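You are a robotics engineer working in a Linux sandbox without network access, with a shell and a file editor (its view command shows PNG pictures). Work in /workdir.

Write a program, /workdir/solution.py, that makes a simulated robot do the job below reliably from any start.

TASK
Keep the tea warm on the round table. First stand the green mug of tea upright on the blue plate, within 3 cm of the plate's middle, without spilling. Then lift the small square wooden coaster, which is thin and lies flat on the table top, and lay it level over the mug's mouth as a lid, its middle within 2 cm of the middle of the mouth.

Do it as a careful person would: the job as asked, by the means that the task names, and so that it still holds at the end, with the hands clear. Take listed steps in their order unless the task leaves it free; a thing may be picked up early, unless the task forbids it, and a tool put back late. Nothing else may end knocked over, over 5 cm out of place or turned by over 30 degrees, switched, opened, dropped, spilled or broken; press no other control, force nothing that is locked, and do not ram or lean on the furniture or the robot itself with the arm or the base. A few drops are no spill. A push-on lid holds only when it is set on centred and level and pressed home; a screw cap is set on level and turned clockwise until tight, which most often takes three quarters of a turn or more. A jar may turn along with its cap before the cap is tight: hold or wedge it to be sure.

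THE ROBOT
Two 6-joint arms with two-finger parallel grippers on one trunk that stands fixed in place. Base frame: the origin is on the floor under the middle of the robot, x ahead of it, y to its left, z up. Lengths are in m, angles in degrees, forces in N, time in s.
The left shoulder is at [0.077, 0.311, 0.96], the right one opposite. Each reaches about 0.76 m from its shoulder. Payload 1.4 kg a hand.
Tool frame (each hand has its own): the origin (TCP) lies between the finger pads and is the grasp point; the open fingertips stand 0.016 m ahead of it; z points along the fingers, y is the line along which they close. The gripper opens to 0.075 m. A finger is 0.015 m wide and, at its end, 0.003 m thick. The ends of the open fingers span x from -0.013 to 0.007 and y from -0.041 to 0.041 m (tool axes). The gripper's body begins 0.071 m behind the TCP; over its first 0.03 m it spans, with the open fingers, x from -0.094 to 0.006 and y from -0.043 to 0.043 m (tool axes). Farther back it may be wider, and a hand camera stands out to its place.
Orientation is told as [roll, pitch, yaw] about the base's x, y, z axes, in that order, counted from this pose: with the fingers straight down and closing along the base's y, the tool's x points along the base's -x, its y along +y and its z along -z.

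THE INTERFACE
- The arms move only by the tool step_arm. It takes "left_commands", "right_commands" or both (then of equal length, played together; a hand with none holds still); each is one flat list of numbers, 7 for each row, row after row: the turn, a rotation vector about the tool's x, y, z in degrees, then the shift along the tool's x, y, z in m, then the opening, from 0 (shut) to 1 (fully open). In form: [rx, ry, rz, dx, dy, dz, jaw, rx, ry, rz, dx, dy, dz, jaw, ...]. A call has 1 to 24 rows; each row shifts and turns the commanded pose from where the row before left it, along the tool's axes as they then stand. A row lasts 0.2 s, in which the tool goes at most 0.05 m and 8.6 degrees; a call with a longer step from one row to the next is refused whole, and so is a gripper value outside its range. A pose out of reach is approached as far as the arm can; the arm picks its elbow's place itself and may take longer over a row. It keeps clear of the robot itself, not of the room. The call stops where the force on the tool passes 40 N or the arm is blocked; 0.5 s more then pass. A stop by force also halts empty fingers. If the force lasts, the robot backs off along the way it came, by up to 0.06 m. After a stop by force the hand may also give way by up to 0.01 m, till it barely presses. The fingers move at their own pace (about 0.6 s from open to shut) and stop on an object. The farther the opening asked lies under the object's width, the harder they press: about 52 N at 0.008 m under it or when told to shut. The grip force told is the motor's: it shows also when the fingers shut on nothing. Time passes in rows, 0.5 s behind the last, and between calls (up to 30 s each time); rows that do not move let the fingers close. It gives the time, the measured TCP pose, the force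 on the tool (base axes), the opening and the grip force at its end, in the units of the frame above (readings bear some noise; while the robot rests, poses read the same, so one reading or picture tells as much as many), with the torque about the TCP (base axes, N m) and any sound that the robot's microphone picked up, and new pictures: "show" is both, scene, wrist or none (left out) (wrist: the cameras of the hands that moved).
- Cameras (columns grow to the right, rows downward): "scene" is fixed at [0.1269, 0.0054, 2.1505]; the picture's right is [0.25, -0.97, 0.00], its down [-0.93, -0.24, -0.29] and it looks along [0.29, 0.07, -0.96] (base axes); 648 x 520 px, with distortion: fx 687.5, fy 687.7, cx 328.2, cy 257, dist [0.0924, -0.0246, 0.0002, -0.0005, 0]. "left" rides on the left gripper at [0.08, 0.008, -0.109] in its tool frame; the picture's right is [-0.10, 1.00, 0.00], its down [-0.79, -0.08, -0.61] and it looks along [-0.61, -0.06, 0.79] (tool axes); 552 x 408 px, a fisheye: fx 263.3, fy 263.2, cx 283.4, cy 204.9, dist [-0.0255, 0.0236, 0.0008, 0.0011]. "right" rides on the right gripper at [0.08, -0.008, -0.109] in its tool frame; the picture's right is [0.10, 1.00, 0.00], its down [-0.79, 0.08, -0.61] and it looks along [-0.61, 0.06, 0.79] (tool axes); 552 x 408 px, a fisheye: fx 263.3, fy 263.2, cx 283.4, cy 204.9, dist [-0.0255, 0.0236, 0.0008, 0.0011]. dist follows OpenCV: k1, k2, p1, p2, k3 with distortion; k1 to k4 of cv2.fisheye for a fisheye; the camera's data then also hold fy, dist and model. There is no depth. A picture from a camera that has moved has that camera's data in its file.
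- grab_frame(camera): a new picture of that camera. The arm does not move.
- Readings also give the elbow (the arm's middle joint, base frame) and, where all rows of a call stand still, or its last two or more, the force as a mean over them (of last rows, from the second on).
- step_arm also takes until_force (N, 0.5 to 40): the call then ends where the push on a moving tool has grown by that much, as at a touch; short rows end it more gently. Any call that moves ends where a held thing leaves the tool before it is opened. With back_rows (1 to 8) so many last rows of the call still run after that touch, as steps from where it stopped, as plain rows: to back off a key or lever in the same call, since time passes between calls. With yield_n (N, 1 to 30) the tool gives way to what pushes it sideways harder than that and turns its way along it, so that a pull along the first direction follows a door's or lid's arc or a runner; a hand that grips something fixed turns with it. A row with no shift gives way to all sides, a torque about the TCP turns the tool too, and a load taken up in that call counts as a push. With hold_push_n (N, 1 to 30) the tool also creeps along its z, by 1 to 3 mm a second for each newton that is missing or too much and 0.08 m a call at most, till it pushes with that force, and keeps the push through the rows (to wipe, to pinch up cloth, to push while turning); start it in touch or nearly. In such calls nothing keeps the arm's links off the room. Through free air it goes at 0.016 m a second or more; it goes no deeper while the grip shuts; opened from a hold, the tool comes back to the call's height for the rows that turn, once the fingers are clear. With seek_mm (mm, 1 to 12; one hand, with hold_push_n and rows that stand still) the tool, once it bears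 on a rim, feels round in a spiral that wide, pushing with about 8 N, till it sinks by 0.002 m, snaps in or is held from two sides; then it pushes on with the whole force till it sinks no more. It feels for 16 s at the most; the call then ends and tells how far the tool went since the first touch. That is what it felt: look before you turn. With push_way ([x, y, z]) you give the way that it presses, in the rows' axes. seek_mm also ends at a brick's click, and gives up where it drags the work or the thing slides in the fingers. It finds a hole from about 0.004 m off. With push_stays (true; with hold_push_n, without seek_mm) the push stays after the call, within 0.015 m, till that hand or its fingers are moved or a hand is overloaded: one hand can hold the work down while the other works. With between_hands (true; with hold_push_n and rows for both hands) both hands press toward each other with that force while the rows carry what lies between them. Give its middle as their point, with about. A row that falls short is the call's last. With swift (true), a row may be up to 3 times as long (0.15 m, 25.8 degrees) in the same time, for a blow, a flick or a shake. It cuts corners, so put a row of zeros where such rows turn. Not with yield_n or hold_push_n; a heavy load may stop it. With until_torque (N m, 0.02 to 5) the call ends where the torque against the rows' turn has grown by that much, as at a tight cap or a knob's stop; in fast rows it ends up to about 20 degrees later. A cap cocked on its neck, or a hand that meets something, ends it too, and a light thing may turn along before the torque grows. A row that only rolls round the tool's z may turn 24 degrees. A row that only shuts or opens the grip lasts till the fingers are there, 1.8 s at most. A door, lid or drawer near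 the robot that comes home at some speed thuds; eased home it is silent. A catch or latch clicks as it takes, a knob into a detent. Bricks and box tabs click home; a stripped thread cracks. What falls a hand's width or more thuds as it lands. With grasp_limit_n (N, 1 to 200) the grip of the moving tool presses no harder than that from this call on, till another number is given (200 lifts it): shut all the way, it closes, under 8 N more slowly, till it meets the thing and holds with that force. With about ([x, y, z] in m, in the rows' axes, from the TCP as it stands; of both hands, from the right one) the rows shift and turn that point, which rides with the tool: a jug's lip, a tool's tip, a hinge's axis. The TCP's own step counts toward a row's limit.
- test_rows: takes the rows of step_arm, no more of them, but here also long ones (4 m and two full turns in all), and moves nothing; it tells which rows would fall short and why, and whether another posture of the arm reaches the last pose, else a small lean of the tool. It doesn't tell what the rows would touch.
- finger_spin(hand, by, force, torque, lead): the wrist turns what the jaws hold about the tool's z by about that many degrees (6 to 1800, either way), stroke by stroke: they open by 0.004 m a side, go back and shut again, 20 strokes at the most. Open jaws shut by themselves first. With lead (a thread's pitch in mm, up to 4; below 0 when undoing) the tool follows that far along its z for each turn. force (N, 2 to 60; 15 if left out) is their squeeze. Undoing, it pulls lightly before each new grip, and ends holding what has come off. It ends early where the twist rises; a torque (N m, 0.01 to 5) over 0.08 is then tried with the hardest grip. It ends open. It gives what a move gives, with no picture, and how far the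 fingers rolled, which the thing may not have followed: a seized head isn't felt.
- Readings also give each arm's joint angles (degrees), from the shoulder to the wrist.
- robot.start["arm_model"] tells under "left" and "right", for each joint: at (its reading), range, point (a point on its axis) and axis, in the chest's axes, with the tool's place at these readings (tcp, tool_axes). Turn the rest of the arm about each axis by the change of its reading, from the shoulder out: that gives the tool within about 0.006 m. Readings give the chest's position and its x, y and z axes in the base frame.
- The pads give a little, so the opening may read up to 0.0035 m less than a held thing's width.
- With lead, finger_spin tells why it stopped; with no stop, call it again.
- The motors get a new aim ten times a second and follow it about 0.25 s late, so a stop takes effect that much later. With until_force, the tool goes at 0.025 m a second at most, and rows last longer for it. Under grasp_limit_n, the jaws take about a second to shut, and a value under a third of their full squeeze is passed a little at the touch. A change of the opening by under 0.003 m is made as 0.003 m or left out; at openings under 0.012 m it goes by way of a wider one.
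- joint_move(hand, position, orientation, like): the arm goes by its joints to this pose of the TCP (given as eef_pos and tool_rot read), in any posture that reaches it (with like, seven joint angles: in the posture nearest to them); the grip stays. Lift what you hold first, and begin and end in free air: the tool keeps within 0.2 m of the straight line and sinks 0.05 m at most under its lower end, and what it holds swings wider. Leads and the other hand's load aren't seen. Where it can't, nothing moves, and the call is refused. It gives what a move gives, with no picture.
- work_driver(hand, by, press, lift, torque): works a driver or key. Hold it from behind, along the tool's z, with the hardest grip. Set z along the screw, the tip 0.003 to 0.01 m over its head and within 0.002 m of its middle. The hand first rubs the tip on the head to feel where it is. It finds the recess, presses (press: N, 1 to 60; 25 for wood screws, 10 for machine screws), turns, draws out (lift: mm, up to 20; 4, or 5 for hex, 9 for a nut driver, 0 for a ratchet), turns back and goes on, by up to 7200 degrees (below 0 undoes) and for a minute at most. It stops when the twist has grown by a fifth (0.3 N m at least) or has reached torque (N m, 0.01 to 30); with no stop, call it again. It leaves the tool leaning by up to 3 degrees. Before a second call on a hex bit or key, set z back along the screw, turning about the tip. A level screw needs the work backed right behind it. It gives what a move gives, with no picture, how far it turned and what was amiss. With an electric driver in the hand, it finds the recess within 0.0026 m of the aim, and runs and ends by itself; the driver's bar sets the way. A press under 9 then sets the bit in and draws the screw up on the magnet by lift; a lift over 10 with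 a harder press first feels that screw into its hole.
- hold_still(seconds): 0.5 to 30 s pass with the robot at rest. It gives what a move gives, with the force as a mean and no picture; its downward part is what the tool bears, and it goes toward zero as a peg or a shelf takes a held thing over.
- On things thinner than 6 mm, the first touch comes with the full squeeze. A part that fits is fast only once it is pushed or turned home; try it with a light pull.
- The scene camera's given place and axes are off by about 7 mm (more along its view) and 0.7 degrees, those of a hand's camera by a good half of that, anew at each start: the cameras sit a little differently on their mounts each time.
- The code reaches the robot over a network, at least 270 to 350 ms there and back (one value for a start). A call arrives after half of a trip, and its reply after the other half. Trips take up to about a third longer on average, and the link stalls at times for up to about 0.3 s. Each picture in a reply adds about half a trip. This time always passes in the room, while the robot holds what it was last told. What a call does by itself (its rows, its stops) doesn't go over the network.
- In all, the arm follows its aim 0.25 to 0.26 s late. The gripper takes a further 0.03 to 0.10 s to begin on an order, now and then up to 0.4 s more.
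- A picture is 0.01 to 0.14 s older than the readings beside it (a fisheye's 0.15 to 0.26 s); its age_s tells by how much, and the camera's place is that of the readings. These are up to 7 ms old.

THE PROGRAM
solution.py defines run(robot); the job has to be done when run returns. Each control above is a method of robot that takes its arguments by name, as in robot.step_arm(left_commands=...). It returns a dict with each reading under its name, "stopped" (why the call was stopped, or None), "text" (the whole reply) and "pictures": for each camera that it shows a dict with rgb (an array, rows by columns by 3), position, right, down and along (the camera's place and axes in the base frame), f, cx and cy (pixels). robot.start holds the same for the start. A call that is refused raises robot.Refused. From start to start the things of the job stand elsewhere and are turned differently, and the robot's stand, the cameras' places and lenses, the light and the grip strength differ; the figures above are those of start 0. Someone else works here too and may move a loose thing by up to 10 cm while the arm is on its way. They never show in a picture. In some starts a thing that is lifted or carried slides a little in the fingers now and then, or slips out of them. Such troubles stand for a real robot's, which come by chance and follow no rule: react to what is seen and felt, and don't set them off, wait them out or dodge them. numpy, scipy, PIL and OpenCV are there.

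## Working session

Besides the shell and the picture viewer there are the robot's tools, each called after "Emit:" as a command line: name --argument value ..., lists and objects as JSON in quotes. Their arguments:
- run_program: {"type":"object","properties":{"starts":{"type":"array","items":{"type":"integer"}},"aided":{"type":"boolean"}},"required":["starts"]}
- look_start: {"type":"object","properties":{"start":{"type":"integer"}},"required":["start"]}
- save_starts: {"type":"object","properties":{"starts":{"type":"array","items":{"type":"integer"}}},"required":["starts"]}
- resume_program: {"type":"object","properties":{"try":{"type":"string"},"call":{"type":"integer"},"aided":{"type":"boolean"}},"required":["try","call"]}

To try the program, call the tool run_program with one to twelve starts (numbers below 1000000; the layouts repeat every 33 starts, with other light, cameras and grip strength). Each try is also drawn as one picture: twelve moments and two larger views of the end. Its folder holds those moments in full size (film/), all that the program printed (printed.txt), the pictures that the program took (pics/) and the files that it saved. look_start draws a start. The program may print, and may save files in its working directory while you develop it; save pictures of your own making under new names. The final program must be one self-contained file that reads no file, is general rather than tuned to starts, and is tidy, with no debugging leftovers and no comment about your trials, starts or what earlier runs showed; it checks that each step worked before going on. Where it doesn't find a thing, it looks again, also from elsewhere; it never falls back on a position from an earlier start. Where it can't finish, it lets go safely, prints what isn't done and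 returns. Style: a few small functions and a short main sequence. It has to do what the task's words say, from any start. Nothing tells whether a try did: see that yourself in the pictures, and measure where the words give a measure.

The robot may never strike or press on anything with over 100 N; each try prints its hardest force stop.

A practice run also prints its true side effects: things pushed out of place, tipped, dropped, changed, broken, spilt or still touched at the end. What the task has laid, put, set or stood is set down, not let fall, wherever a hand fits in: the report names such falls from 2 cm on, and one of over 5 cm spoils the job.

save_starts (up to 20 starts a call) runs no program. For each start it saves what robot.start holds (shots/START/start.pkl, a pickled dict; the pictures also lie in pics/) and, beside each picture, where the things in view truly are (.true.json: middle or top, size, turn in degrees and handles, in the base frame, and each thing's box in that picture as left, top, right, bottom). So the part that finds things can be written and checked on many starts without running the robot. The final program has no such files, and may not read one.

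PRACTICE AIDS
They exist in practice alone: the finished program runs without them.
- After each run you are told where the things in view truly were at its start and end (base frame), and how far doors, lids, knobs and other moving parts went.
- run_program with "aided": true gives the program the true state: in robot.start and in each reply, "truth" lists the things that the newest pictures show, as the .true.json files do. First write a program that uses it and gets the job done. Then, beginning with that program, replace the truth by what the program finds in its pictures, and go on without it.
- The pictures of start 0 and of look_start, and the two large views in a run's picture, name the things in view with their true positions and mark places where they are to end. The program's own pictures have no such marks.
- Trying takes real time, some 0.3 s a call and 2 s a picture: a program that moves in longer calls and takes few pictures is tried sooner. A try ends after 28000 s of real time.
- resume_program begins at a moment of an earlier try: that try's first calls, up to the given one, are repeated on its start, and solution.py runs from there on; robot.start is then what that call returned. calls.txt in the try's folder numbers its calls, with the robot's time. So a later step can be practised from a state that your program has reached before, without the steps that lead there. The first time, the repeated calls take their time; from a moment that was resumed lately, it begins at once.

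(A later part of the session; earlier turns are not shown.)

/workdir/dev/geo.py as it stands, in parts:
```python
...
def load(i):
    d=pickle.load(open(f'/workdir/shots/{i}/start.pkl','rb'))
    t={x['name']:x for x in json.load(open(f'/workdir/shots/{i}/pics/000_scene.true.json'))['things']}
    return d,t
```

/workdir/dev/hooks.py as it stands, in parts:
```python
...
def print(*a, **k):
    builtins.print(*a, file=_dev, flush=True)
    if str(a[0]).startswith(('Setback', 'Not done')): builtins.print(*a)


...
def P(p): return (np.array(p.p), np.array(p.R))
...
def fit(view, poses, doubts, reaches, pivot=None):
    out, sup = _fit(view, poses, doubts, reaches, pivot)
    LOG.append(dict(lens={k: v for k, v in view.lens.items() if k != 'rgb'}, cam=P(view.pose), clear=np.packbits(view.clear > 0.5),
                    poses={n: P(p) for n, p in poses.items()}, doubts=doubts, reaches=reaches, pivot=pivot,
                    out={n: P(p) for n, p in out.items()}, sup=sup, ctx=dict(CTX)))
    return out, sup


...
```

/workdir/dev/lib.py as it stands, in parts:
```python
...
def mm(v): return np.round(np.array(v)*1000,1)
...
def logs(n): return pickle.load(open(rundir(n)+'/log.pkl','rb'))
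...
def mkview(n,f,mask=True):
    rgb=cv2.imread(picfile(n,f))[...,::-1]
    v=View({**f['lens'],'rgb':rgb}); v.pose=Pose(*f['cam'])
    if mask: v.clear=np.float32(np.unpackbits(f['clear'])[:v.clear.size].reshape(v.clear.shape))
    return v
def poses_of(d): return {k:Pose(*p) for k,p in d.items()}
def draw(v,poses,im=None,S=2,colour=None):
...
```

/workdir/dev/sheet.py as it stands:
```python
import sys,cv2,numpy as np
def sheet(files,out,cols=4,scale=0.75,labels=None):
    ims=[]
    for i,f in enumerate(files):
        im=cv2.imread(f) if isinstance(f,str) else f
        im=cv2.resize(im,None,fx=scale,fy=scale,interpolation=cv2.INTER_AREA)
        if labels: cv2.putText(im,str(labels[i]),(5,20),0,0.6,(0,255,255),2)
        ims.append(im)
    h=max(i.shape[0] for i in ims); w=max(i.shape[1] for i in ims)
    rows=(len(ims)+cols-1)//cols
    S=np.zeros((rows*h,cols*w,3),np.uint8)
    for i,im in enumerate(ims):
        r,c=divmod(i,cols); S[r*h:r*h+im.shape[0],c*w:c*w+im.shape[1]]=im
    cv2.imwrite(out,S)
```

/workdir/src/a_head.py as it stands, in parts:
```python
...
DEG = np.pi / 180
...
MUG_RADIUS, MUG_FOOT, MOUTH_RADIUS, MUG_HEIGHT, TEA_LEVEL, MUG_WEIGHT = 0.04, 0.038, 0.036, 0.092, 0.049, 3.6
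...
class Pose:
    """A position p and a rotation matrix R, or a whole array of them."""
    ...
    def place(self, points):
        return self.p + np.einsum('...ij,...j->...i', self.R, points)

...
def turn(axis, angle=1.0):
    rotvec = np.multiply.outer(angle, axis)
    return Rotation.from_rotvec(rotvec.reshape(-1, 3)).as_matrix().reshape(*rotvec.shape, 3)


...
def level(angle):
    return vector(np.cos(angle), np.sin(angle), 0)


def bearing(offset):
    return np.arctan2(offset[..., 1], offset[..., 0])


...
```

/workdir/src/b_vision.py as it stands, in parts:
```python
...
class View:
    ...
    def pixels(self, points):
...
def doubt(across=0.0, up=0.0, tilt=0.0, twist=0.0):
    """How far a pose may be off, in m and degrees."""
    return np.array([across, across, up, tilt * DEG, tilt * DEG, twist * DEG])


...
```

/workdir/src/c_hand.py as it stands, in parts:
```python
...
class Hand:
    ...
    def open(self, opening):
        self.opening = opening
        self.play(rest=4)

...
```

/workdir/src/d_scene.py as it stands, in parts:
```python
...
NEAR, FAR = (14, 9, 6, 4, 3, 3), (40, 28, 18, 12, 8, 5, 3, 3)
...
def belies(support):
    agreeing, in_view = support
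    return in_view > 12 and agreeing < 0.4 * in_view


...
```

```bash
cd /workdir; echo 12; grep -A7 "NOTE drop" runs/021_start12/dev.txt | cut -c1-300; echo 18; grep -A9 "NOTE drop" runs/021_start18/dev.txt | cut -c1-300; echo 9; grep -A12 "NOTE drop" runs/021_start9/dev.txt | cut -c1-300| tail -8; echo 31; grep -B3 -A22 "mug has left" runs/021_start31/dev.txt | cut -c1-270
```

```text
12
NOTE drop at 0.105
      !! 28 left hand out of reach, approached as far as the arm can: row 1 (row 1: the arm can't take that pose from this posture; short by 0.0 m and 8.0 degrees)
 29 t52 l move_mug/drive/open [558 103 878] miss [0 1 0] F [-0.2, 0.4, -0.3] gap 0.0158 trim [0. 0. 0. 0. 0. 0.]  q [-23.7  47.7 -26.1 130.1   6.1  -4.9]
Setback: a pose is out of reach
 30 t53 l withdraw/let_go/relax [558 104 877] miss [0 1 0] F [-0.7, -0.2, -0.2] gap 0.0158 trim [0. 0. 0. 0. 0. 0.]  q [-23.7  47.6 -25.9 130.    6.2  -4.9]
 31 t55 l withdraw/let_go/open [558 104 877] miss [0 1 0] F [-2.3, 0.6, 0.2] gap 0.0398 trim [0. 0. 0. 0. 0. 0.]  q [-23.7  47.7 -26.1 130.2   6.4  -4.9]
 32 t57 l move/drive/drive [560 103 936] miss [ 2  0 -2] F [-3.8, 1.7, -1.2] gap 0.0398 trim [0. 0. 0. 0. 0. 0.]  q [-23.6  47.8 -39.5 143.3   6.1  -4.9]
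 33 t61 l travel/drive/drive [ 333  432 1032] miss [3 2 2] F [2.2, -1.0, 1.2] gap 0.0398 trim [0. 0. 0. 0. 0. 0.]  q [ 30.3  -3.7   8.4 156.9 -22.   48.7]
18
NOTE drop at 0.095
 28 t50 l move_mug/drive/open [545  94 895] miss [ 7 -6  8] F [0.0, 0.3, -1.4] gap 0.0158 trim [ 0.1 -0.  -0.2 -0.3 -0.  -0.2]  q [-26.6  38.4 -14.4 124.2   6.8 -12.2]
 29 t51 l move_mug/drive/relax [546  94 895] miss [1 0 0] F [-1.5, 0.5, -0.5] gap 0.0158 trim [0. 0. 0. 0. 0. 0.]  q [-26.5  38.4 -14.3 123.9   6.7 -12.2]
Setback: test drop
 30 t53 l withdraw/let_go/relax [546  94 895] miss [0 0 0] F [-0.3, -0.1, 0.0] gap 0.0400 trim [0. 0. 0. 0. 0. 0.]  q [-26.5  38.4 -14.3 124.    6.7 -12.2]
 31 t54 l withdraw/let_go/open [546  94 895] miss [0 0 0] F [-0.9, 0.2, 0.3] gap 0.0400 trim [0. 0. 0. 0. 0. 0.]  q [-26.5  38.4 -14.3 124.    6.7 -12.2]
 32 t56 l move/drive/drive [546  94 956] miss [0 0 2] F [-3.3, 1.5, -2.3] gap 0.0400 trim [0. 0. 0. 0. 0. 0.]  q [-26.5  37.  -26.  136.7   6.7 -12.1]
 33 t60 l travel/drive/drive [ 330  429 1032] miss [ 0 -1  2] F [-0.4, -2.7, -1.4] gap 0.0400 trim [0. 0. 0. 0. 0. 0.]  q [ 32.1 -10.2  13.4 156.3 -25.4  47.5]
SURVEY {'table': ([978, -5, 780], 0), 'plate': ([506, -23, 780], 0), 'mug': ([530, 46, 786], -96), 'coaster': ([577, -243, 780], 66)} inset 123 m32/34 p69/85 m32/34 c52/56
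TRUTH {'green mug': ([0.515, 0.021, 0.832], -97.0, 11), 'waffle plate': ([0.491, -0.044, 0.798], -2.0, None), 'wooden coaster': ([0.562, -0.262, 0.783], 156.0, 0)}
9
 62 t109 r withdraw/let_go/open [718 -83 925] miss [0 0 0] F [-0.4, 0.0, -0.1] gap 0.0396 trim [0. 0. 0. 0. 0. 0.]  q [ 14.2  58.6 -35.9  92.2  10.5  -1.6]
 63 t111 r move/drive/drive [719 -83 985] miss [ 2  0 -1] F [-7.1, -2.3, -2.1] gap 0.0396 trim [0. 0. 0. 0. 0. 0.]  q [ 14.3  57.8 -47.6 104.3  10.2  -1.5]
 64 t116 r travel/drive/drive [ 330 -432 1032] miss [ 0 -2  2] F [-0.4, 1.0, 0.3] gap 0.0396 trim [0. 0. 0. 0. 0. 0.]  q [-36.4  -0.2   5.6 157.9  26.4 -51.6]
SURVEY {'table': ([1011, -6, 780], 0), 'plate': ([730, -66, 780], 0), 'mug': ([700, -69, 786], -123), 'coaster': ([573, -278, 780], 83)} inset 73 m23/29 p75/75 m23/29 c43/48
TRUTH {'green mug': ([0.693, -0.099, 0.832], -124.0, 0), 'waffle plate': ([0.73, -0.082, 0.786], -100.0, None), 'wooden coaster': ([0.573, -0.295, 0.783], 173.0, 0)}
 66 t121 r travel/drive/drive [ 675 -113  975] miss [-2  0  3] F [-4.0, -0.9, -0.2] gap 0.0396 trim [0. 0. 0. 0. 0. 0.]  q [ 14.1  42.6 -19.7  93.4   4.1   1.2]
   look 067_right plate err [-6 19  7] [-2.4 -2.8  1. ] chg [0 1 0] miss [-2  1  2] [-0.1 -0.8  1.2] t83/128 p25/25 m63/91 c0/0|t83/127 p25/25 m65/91 c0/0  
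NOTE lean False [700 -69 786] [0. 0.] 54/90 69/93 66/94 28/89 true tilt 0
31
 21 t39 l move_mug/drive/drive [634 239 867] miss [ 0  1 -1] F [3.3, 1.0, -3.8] gap 0.0083 trim [ 0.   0.1 -0.2 -0.2  0.1 -0.1]  q [ -5.6  44.6 -15.9 108.7   2.9   2. ]
   look 022_left plate err [ -2 -11 -10] [-2.3  1.7  3.6] chg [ 1  3 -1] miss [ 1  4 -2] [0.6 0.6 0.4] t135/154 p54/53 c4/5|t136/154 p54/53 c3/5|m67/71|m67/71 held [631 208 789] tilt [ 0.3 -0.5] grip [ 52 -36  56] 
 24 t44 l move_mug/drive/drive [632 192 901] miss [0 1 0] F [1.1, -1.0, 1.2] gap 0.0000 trim [0. 0. 0. 0. 0. 0.]  q [-10.8  39.3 -11.4 103.6   4.4  -0.5]
Setback: the mug has left the fingers
 25 t45 l withdraw/let_go/relax [632 193 901] miss [0 1 0] F [1.5, 0.3, -0.9] gap 0.0000 trim [0. 0. 0. 0. 0. 0.]  q [-10.8  39.3 -11.4 103.5   4.5  -0.5]
 26 t47 l move/drive/drive [633 192 964] miss [1 0 3] F [-3.7, 0.8, -3.5] gap 0.0000 trim [0. 0. 0. 0. 0. 0.]  q [-10.8  37.  -21.7 115.8   4.4  -0.5]
 27 t51 l travel/drive/drive [ 332  432 1033] miss [2 2 3] F [0.8, 0.3, 1.9] gap 0.0000 trim [0. 0. 0. 0. 0. 0.]  q [ 34.9  -5.1   6.9 156.9 -25.6  54.6]
SURVEY {'table': ([1061, -33, 780], 0), 'plate': ([690, -57, 780], 0), 'mug': ([618, 183, 780], -90), 'coaster': ([662, -256, 780], 59)} inset 132 m39/40 p89/89 m39/40 c38/49
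TRUTH {'green mug': ([0.619, 0.174, 0.826], -92.0, 0), 'waffle plate': ([0.691, -0.048, 0.786], 165.0, None), 'wooden coaster': ([0.663, -0.248, 0.783], 59.0, 0)}
 29 t55 l travel/drive/drive [598 220 975] miss [-1  0  5] F [-9.7, 2.0, -4.1] gap 0.0400 trim [0. 0. 0. 0. 0. 0.]  q [ -7.8  38.9 -33.6 137.6   1.2   2.4]
   look 030_left mug err [-3 -8 -6] [-2.1  1.5  3.1] chg [0 3 4] miss [-1  3  9] [ 0.1 -0.8 -0.9] t203/296 p74/74 m99/122 c35/35|t203/295 p74/74 m100/122 c35/35  
 31 t59 l move/drive/drive [621 219 900] miss [-1  1 -2] F [-9.3, 1.4, -1.3] gap 0.0400 trim [0. 0. 0. 0. 0. 0.]  q [ -8.   46.1 -28.4 126.2   1.6   1.6]
   look 032_left mug err [-2 -7 -5] [-1.9  1.7  3.3] chg [1 1 1] miss [ 0  2 -1] [ 0.2  0.3 -0.1] t178/211 p71/70 m110/136 c23/23|t178/210 p71/70 m110/136 c23/23  
 33 t62 l move/drive/drive [623 218 859] miss [1 1 2] F [-6.5, 0.9, 2.0] gap 0.0400 trim [-0.1  0.1 -0.4  0.2  0.1 -0.1]  q [ -8.1  47.9 -22.  117.6   1.6   1.6]
   look 034_left mug err [-2 -7 -5] [-1.9  1.6  3.4] chg [0 1 0] miss [1 1 2] [ 0.2 -0.1 -0.1] t158/176 p60/61 m89/110 c13/21|t158/176 p58/60 m89/110 c13/21  
 35 t66 l pinch/pinch/open [623 219 857] miss [1 1 0] F [-0.2, 0.2, 2.4] gap 0.0079 trim [-0.1  0.  -0.  -0.1  0.1 -0.2]  q [ -8.1  47.9 -21.4 116.9   1.7   1.6]
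 36 t66 l pinch/pinch/relax [623 220 857] miss [0 1 0] F [-0.1, -0.2, 1.3] gap 0.0079 trim [0. 0. 0. 0. 0. 0.]  q [ -8.1  47.9 -21.4 117.    1.7   1.6]
 37 t68 l move/drive/drive [623 219 859] miss [0 0 2] F [4.7, 0.3, -4.3] gap 0.0079 trim [0. 0. 0. 0. 0. 0.]  q [ -8.1  47.9 -21.8 117.3   1.8   1.6]
NOTE dip 55 gap 0.0079
 38 t70 l move_mug/drive/drive [628 219 877] miss [ 5 -1  8] F [1.1, 0.1, -3.2] gap 0.0108 trim [0. 0. 0. 0. 0. 0.]  q [ -8.   47.1 -24.  119.1   1.6   1.5]
   look 039_left plate err [ -3 -11  -7] [-1.9  1.8  3.3] chg [-1 -4 -2] miss [ 3 -6  7] [-0.6 -1.2 -0.1] t170/191 p65/66 c17/21|t169/191 p66/65 c17/21|m60/106|m79/105 held [620 179 784] tilt [ 2.4 -1. ] grip [ 57 -34  72] 
 40 t72 l move/drive/drive [620 220 876] miss [-3 -1 -7] F [13.3, -2.3, -0.1] gap 0.0036 trim [ 0.   0.2  0.2  0.2 -0.   0. ]  q [ -7.2  43.8 -17.9 114.8   0.1   1.7]
   look 041_left plate err [ -3 -12  -9] [-2.   1.9  3.3] chg [ 0 -1 -1] miss [-3 -1 -9] [ 0.3  1.2 -0.2] t166/186 p59/64 c17/22|t165/185 p59/64 c16/22|m80/105|m80/105 held [615 184 783] tilt [ 1.3 -0.2] grip [ 57 -34  72] 
 42 t75 l move/drive/drive [620 222 876] miss [-3  1 -7] F [2.4, -0.2, -1.1] gap 0.0036 trim [ 0.1 -0.   0.1  0.1 -0.1 -0. ]  q [ -6.8  43.7 -18.  115.1  -0.1   1.8]
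   look 043_left plate err [ -4 -14  -9] [-1.9  1.9  3.5] chg [-1 -2 -1] miss [-4 -1 -7] [0.1 1.1 0.2] t165/185 p60/65 c16/21|t167/185 p61/65 c16/21|m80/105|m80/105 held [615 184 785] tilt [ 1.2 -0.1] grip [ 57 -34  72] 
 44 t77 l move/drive/drive [621 221 881] miss [-1  0 -2] F [-1.1, -0.7, -6.5] gap 0.0036 trim [ 0.1 -0.3  0.1 -0.2 -0.2 -0. ]  q [ -6.8  43.2 -18.1 114.8  -0.1   2.3]
```

```bash
cd /workdir; cat dev/ov.py; python3 - <<'E'
exec(open('dev/lib.py').read())
ims=[]
for n in ('21_12','21_18','21_9'):
    L=logs(n)
    fs=[i for i,f in enumerate(L) if f['ctx'] and (belies(f['sup']['plate']) or n=='21_9' and f['ctx']['anchor']=='mug' and belies(f['sup']['mug']))]
    f=L[fs[0]]; print(n,f['lens']['file'],f['sup'])
    v=mkview(n,f); ims.append(draw(v,poses_of(f['out']))[::-1,::-1].copy())
    g=[h for h in L[:fs[0]] if h['lens']['file'].endswith('scene') and 'plate' in h['out']][-1]
    v=mkview(n,g); im=draw(v,poses_of(g['out']),S=4); c=v.pixels(Pose(*g['out']['plate']).p)*4; x,y=int(c[0]),int(c[1])
    ims.append(im[max(0,y-408):y+408,x-552:x+552].copy())
sheet(ims,'/workdir/dev/a.png',2,0.55,list('abcdef'))
E
```

```text
import sys; sys.path.insert(0,'/workdir/dev')
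from lib import *
n=sys.argv[1]; L=logs(n); ims=[]; labs=[]
for want in sys.argv[2:]:
    fs=[f for f in L if int(f['lens']['file'][:3])==int(want)]
    if not fs: print('no',want); continue
    groups={}
    for f in fs: groups.setdefault(tuple(f['doubts']),[]).append(f)
    im=None
    for g in groups.values():
        f=max(g,key=lambda f:sum(np.sqrt(p) for p,_ in f['sup'].values())); v=mkview(n,f)
        im=draw(v,poses_of(f['out']),im)
    ims.append(im if 'scene' in f['lens']['file'] else im[::-1,::-1].copy()); labs.append(f['lens']['file'])
sheet(ims,'/workdir/dev/a.png',int(os.environ.get('C',3)),float(os.environ.get('S',0.62)),labs)Traceback (most recent call last):
  File "<stdin>", line 5, in <module>
KeyError: 'plate'
```

View /workdir/dev/a.png

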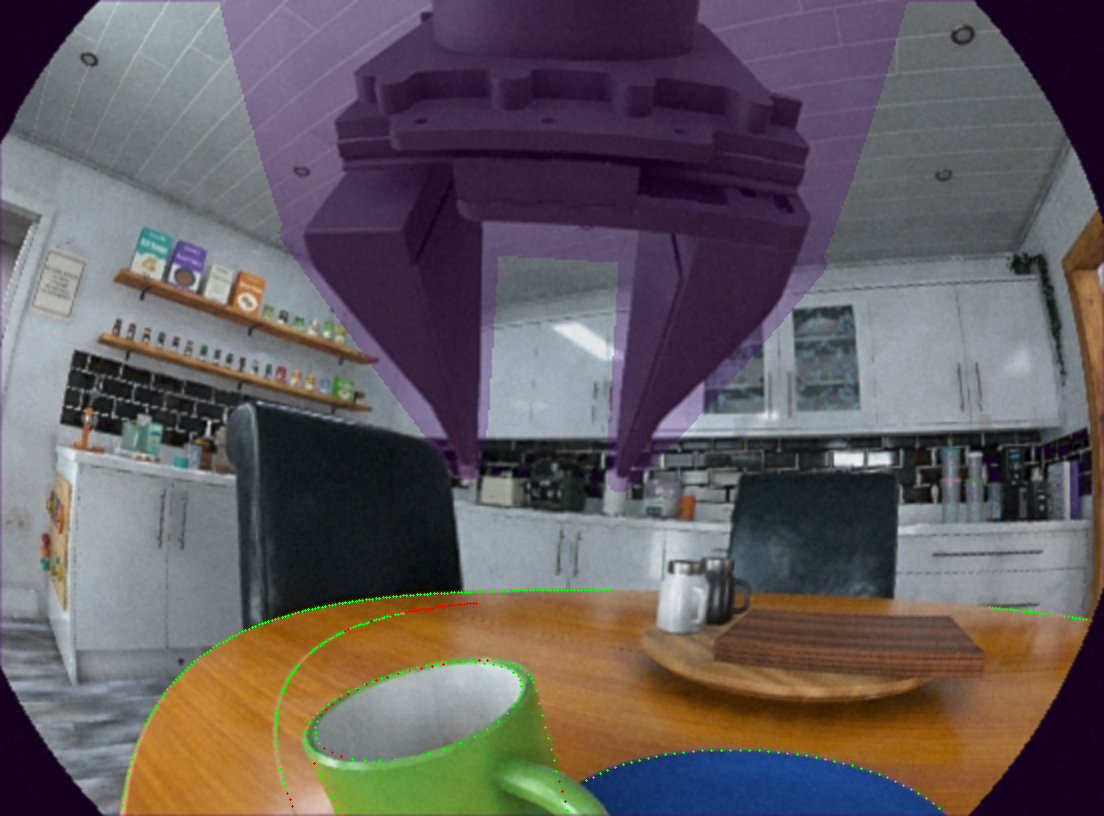

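```bash
cd /workdir; python3 - <<'E'
exec(open('dev/lib.py').read())
ims=[]
for n in ('21_12','21_18','21_9'):
    L=logs(n)
    fs=[i for i,f in enumerate(L) if f['ctx'] and 'plate' in f['sup'] and (belies(f['sup']['plate']) and n!='21_9' or n=='21_9' and f['ctx']['anchor']=='mug' and belies(f['sup']['mug']))]
    f=L[fs[0]]; print(n,f['lens']['file'],{k:np.round(x) for k,x in f['sup'].items()})
    v=mkview(n,f); ims.append(draw(v,poses_of(f['out']))[::-1,::-1].copy())
    g=[h for h in L[:fs[0]] if h['lens']['file'].endswith('scene') and 'plate' in h['out']][-1]
    v=mkview(n,g); im=draw(v,poses_of(g['out']),S=4); c=v.pixels(Pose(*g['out']['plate']).p)*4; x,y=int(c[0]),int(c[1])
    im=cv2.copyMakeBorder(im,600,600,600,600,0); ims.append(im[y+600-408:y+600+408,x+600-552:x+600+552].copy())
sheet(ims,'/workdir/dev/a.png',2,0.55,list('abcdef'))
E
grep -A20 "NOTE drop" runs/021_start9/dev.txt | cut -c1-250| tail -8
```

```text
21_12 036_left {'table': array([131., 222.]), 'plate': array([ 0., 79.]), 'mug': array([ 33., 112.]), 'coaster': array([12., 38.])}
21_18 036_left {'table': array([138., 245.]), 'plate': array([ 3., 60.]), 'mug': array([ 54., 134.]), 'coaster': array([38., 42.])}
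21_9 070_right {'table': array([45., 69.]), 'plate': array([34., 40.]), 'mug': array([24., 62.]), 'coaster': array([0., 0.])}
   look 068_right mug err [-5 18  7] [-2.4 -2.8  1.2] chg [ 1 -1  0] miss [-1  0  3] [-0.1 -0.8  1.5] t82/127 p24/25 m64/91 c0/0|t83/128 p24/25 m64/91 c0/0  
 69 t126 r move/drive/drive [ 710 -104  920] miss [-2 -1  0] F [-5.8, -1.5, 1.1] gap 0.0396 trim [0. 0. 0. 0. 0. 0.]  q [ 14.4  55.6 -31.1  92.9   2.6   2.2]
   look 070_right mug err [-5 18  7] [-2.4 -2.8  1.2] chg [0 0 0] miss [-1 -1  0] [-0.1  0.3  0. ] t45/68 p33/40 m24/62 c0/0|t45/68 p39/39 m24/62 c0/0  
Setback: the right hand doesn't see the mug where it was
 71 t129 l travel/drive/drive [ 379  371 1078] miss [-1  1 -2] F [-1.0, -0.9, -2.3] gap 0.0398 trim [0. 0. 0. 0. 0. 0.]  q [ 17.3  -0.8  -3.  159.4 -26.3  41.2]
 72 t131 r withdraw/let_go/relax [ 711 -104  921] miss [0 0 1] F [1.3, 1.3, 0.1] gap 0.0396 trim [0. 0. 0. 0. 0. 0.]  q [ 14.4  55.5 -31.   92.5   2.6   2.1]
 73 t132 r withdraw/let_go/open [ 711 -104  921] miss [0 0 1] F [1.5, 0.3, 0.0] gap 0.0396 trim [0. 0. 0. 0. 0. 0.]  q [ 14.4  55.6 -31.2  92.7   2.6   2.1]
 74 t134 r move/drive/drive [ 712 -104  982] miss [2 0 2] F [5.9, 1.6, -0.1] gap 0.0396 trim [0. 0. 0. 0. 0. 0.]  q [ 14.4  54.2 -42.5 105.2   2.7   2.1]
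```

View /workdir/dev/a.png

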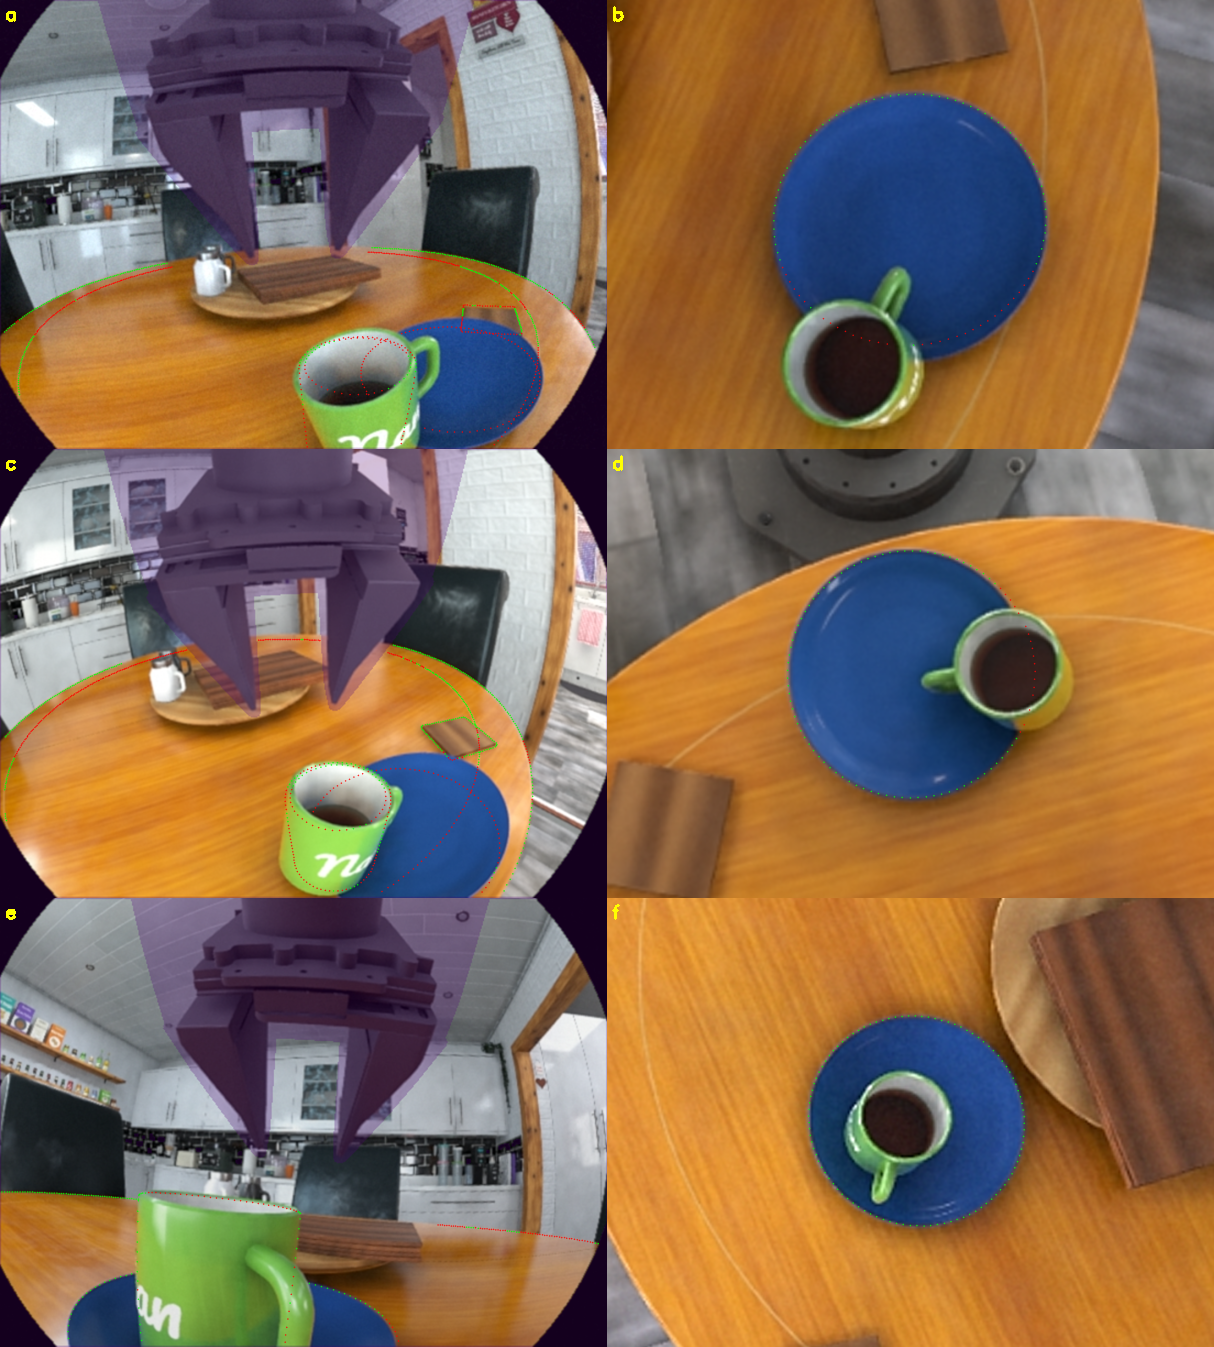

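```bash
cd /workdir; grep -B5 -A2 "NOTE drop" runs/021_start12/dev.txt | cut -c1-300; python3 - <<'E'
exec(open('dev/lib.py').read())
M=pickle.load(open('runs/021_start12/moves.pkl','rb'))
for m in M:
    if 24<=m['n']<=30: print(m['n'],m['who'],m['a0']/DEG,m['a1']/DEG,m['m1']/DEG)
for n in ('21_12','21_18'):
    f=[f for f in logs(n) if int(f['lens']['file'][:3])==36][0]; v=mkview(n,f); P=poses_of(f['out']); v.pose=P['camera']
    mug=Pose(*f['poses']['mug']); mouth = mug.place(Z * MUG_HEIGHT)
    slants = turn(np.cross(Z, level(bearing(mouth - P['plate'].p))), np.array([-12, 0, 12, 24]) * DEG)
    guesses = Pose(mouth + Z * 0.004, slants @ mug.R) @ Pose(-Z * MUG_HEIGHT)
    R=[fit(v, {'mug': guess}, {'mug': doubt(0.005, 0.005, 5)}, FAR) for guess in guesses]
    for p,s in R: print(n,mm(p['mug'].p),p['mug'].R[:2,2]/DEG,np.round(s['mug']))
E
grep TRUTH runs/021_start12/dev.txt | tail -1
```

```text
 23 t43 l move_mug/drive/drive [568 189 867] miss [ 0  0 -2] F [-8.0, 2.3, -4.1] gap 0.0077 trim [-0.  -0.  -0.2 -0.6 -0.1 -0.1]  q [-13.6  41.2 -11.2 118.5   1.6   0.2]
   look 024_left plate err [-3  7  7] [-0.6 -3.8  2.1] chg [ 0 -1  0] miss [ 0 -2 -2] [-0.3  0.3 -0.1] t146/175 p46/47 c20/35|t145/175 p47/47 c19/35|m76/96|m77/96 held [557 153 790] tilt [0.3 0.2] grip [ 46 -38  59] 
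 25 t46 l move_mug/drive/drive [568 139 890] miss [0 0 2] F [-8.9, 3.8, -7.3] gap 0.0077 trim [ 0.  -0.1 -0.1 -0.7 -0.1 -0.1]  q [-18.9  42.9 -19.5 125.    2.5  -1.5]
   look 026_left plate err [-3  7  7] [-0.8 -3.7  2.1] chg [0 0 0] miss [0 0 2] [-0.3  0.1  0. ] t136/205 p48/47 c28/40|t136/205 p48/47 c28/40|m75/96|m75/96 held [555 105 813] tilt [0.1 0.5] grip [ 46 -38  59] 
 27 t49 l move_mug/drive/drive [565  95 888] miss [ 0  0 -2] F [-12.5, 5.7, -5.6] gap 0.0077 trim [ 0.  -0.1 -0.  -0.9 -0.1 -0.1]  q [-23.8  47.1 -26.4 128.2   5.1  -5.4]
NOTE drop at 0.105
      !! 28 left hand out of reach, approached as far as the arm can: row 1 (row 1: the arm can't take that pose from this posture; short by 0.0 m and 8.0 degrees)
 29 t52 l move_mug/drive/open [558 103 878] miss [0 1 0] F [-0.2, 0.4, -0.3] gap 0.0158 trim [0. 0. 0. 0. 0. 0.]  q [-23.7  47.7 -26.1 130.1   6.1  -4.9]
24 view [-13.7  40.2 -12.7 116.3   1.2  -0.5] [-13.7  40.2 -12.7 116.3   1.2  -0.5] [-13.7  41.2 -11.2 118.6   1.6   0.2]
25 drive [-13.7  40.2 -12.7 116.3   1.2  -0.5] [-19.   42.1 -20.9 122.4   2.1  -1.9] [-18.9  42.9 -19.5 125.    2.5  -1.5]
26 view [-19.   42.1 -20.9 122.4   2.1  -1.9] [-19.   42.1 -20.9 122.4   2.1  -1.9] [-18.9  42.9 -19.4 124.9   2.4  -1.4]
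27 drive [-19.   42.1 -20.9 122.4   2.1  -1.9] [-23.9  46.  -27.9 125.7   4.6  -6.1] [-23.8  47.1 -26.4 128.2   5.1  -5.4]
29 drive [-23.9  46.  -27.9 125.7   4.6  -6.1] [-23.7  47.6 -25.9 129.8   5.8  -4.9] [-23.7  47.7 -26.1 130.1   6.1  -4.9]
30 let_go [-23.7  47.6 -25.9 129.8   5.8  -4.9] [-23.7  47.7 -26.1 130.1   6.1  -4.9] [-23.7  47.6 -25.9 130.    6.2  -4.9]
21_12 [539.3 104.1 788.8] [ -3.2 -13.5] [ 27. 108.]
21_12 [539.3  76.  787.8] [-0.7 12. ] [ 92. 116.]
21_12 [540.   71.2 788.2] [-0.5 14.9] [108. 117.]
21_12 [542.   67.6 787.8] [-0.9 16.8] [ 99. 118.]
21_18 [530.3  62.5 793.2] [ -2.6 -10. ] [121. 129.]
21_18 [530.9  59.9 791.9] [-2.4 -8.7] [109. 131.]
21_18 [522.6  30.9 788.9] [ 1.4 15. ] [ 30. 132.]
21_18 [516.3  13.  793.8] [ 7.1 27.4] [ 27. 133.]
TRUTH {'green mug': ([0.539, 0.051, 0.837], -99.0, 14), 'waffle plate': ([0.548, -0.054, 0.795], -3.0, None), 'wooden coaster': ([0.593, -0.24, 0.783], -60.0, 0)}
```

```bash
cd /workdir; cat > dev/t25.py <<'E'
exec(open('dev/lib.py').read())
import collections
R=collections.defaultdict(list)
for d in sorted(glob.glob('runs/0[12][0-9]_*')):
    if int(d[5:8])<int(sys.argv[1]) or not os.path.exists(d+'/log.pkl'): continue
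    n=d[5:8]+'_'+d.split('start')[1]; G={}
    for f in logs(n):
        if f['ctx'] and 'camera' in f['doubts']: G.setdefault(f['lens']['file'],[]).append(f)
    for k,g in G.items():
        f=max(g,key=lambda f:sum(np.sqrt(p) for p,_ in f['sup'].values())); a=f['ctx']['anchor']
        if a=='table':
            if f['doubts']['coaster'][0]>0.01: a='coaster'
        ag,iv=f['sup'][a]
        if iv>12: R[a].append((ag/iv,'%s:%s'%(n,k[:3])))
        R['around'].append((sum(x for m,(x,_) in f['sup'].items() if m!=a or m=='table'),'%s:%s'%(n,k[:3])))
for a,v in R.items():
    v.sort(); seen=collections.Counter(); out=[]
    for r,k in v:
        seen[k.split(':')[0]]+=1
        if seen[k.split(':')[0]]<=1: out.append('%.2f(%s)'%(r,k))
    print(a,len(v),' '.join(out[:22]))
E
python3 dev/t25.py 17
```

```text
Traceback (most recent call last):
  File "/workdir/dev/t25.py", line 12, in <module>
    if f['doubts']['coaster'][0]>0.01: a='coaster'
       ~~~~~~~~~~~^^^^^^^^^^^
KeyError: 'coaster'
```

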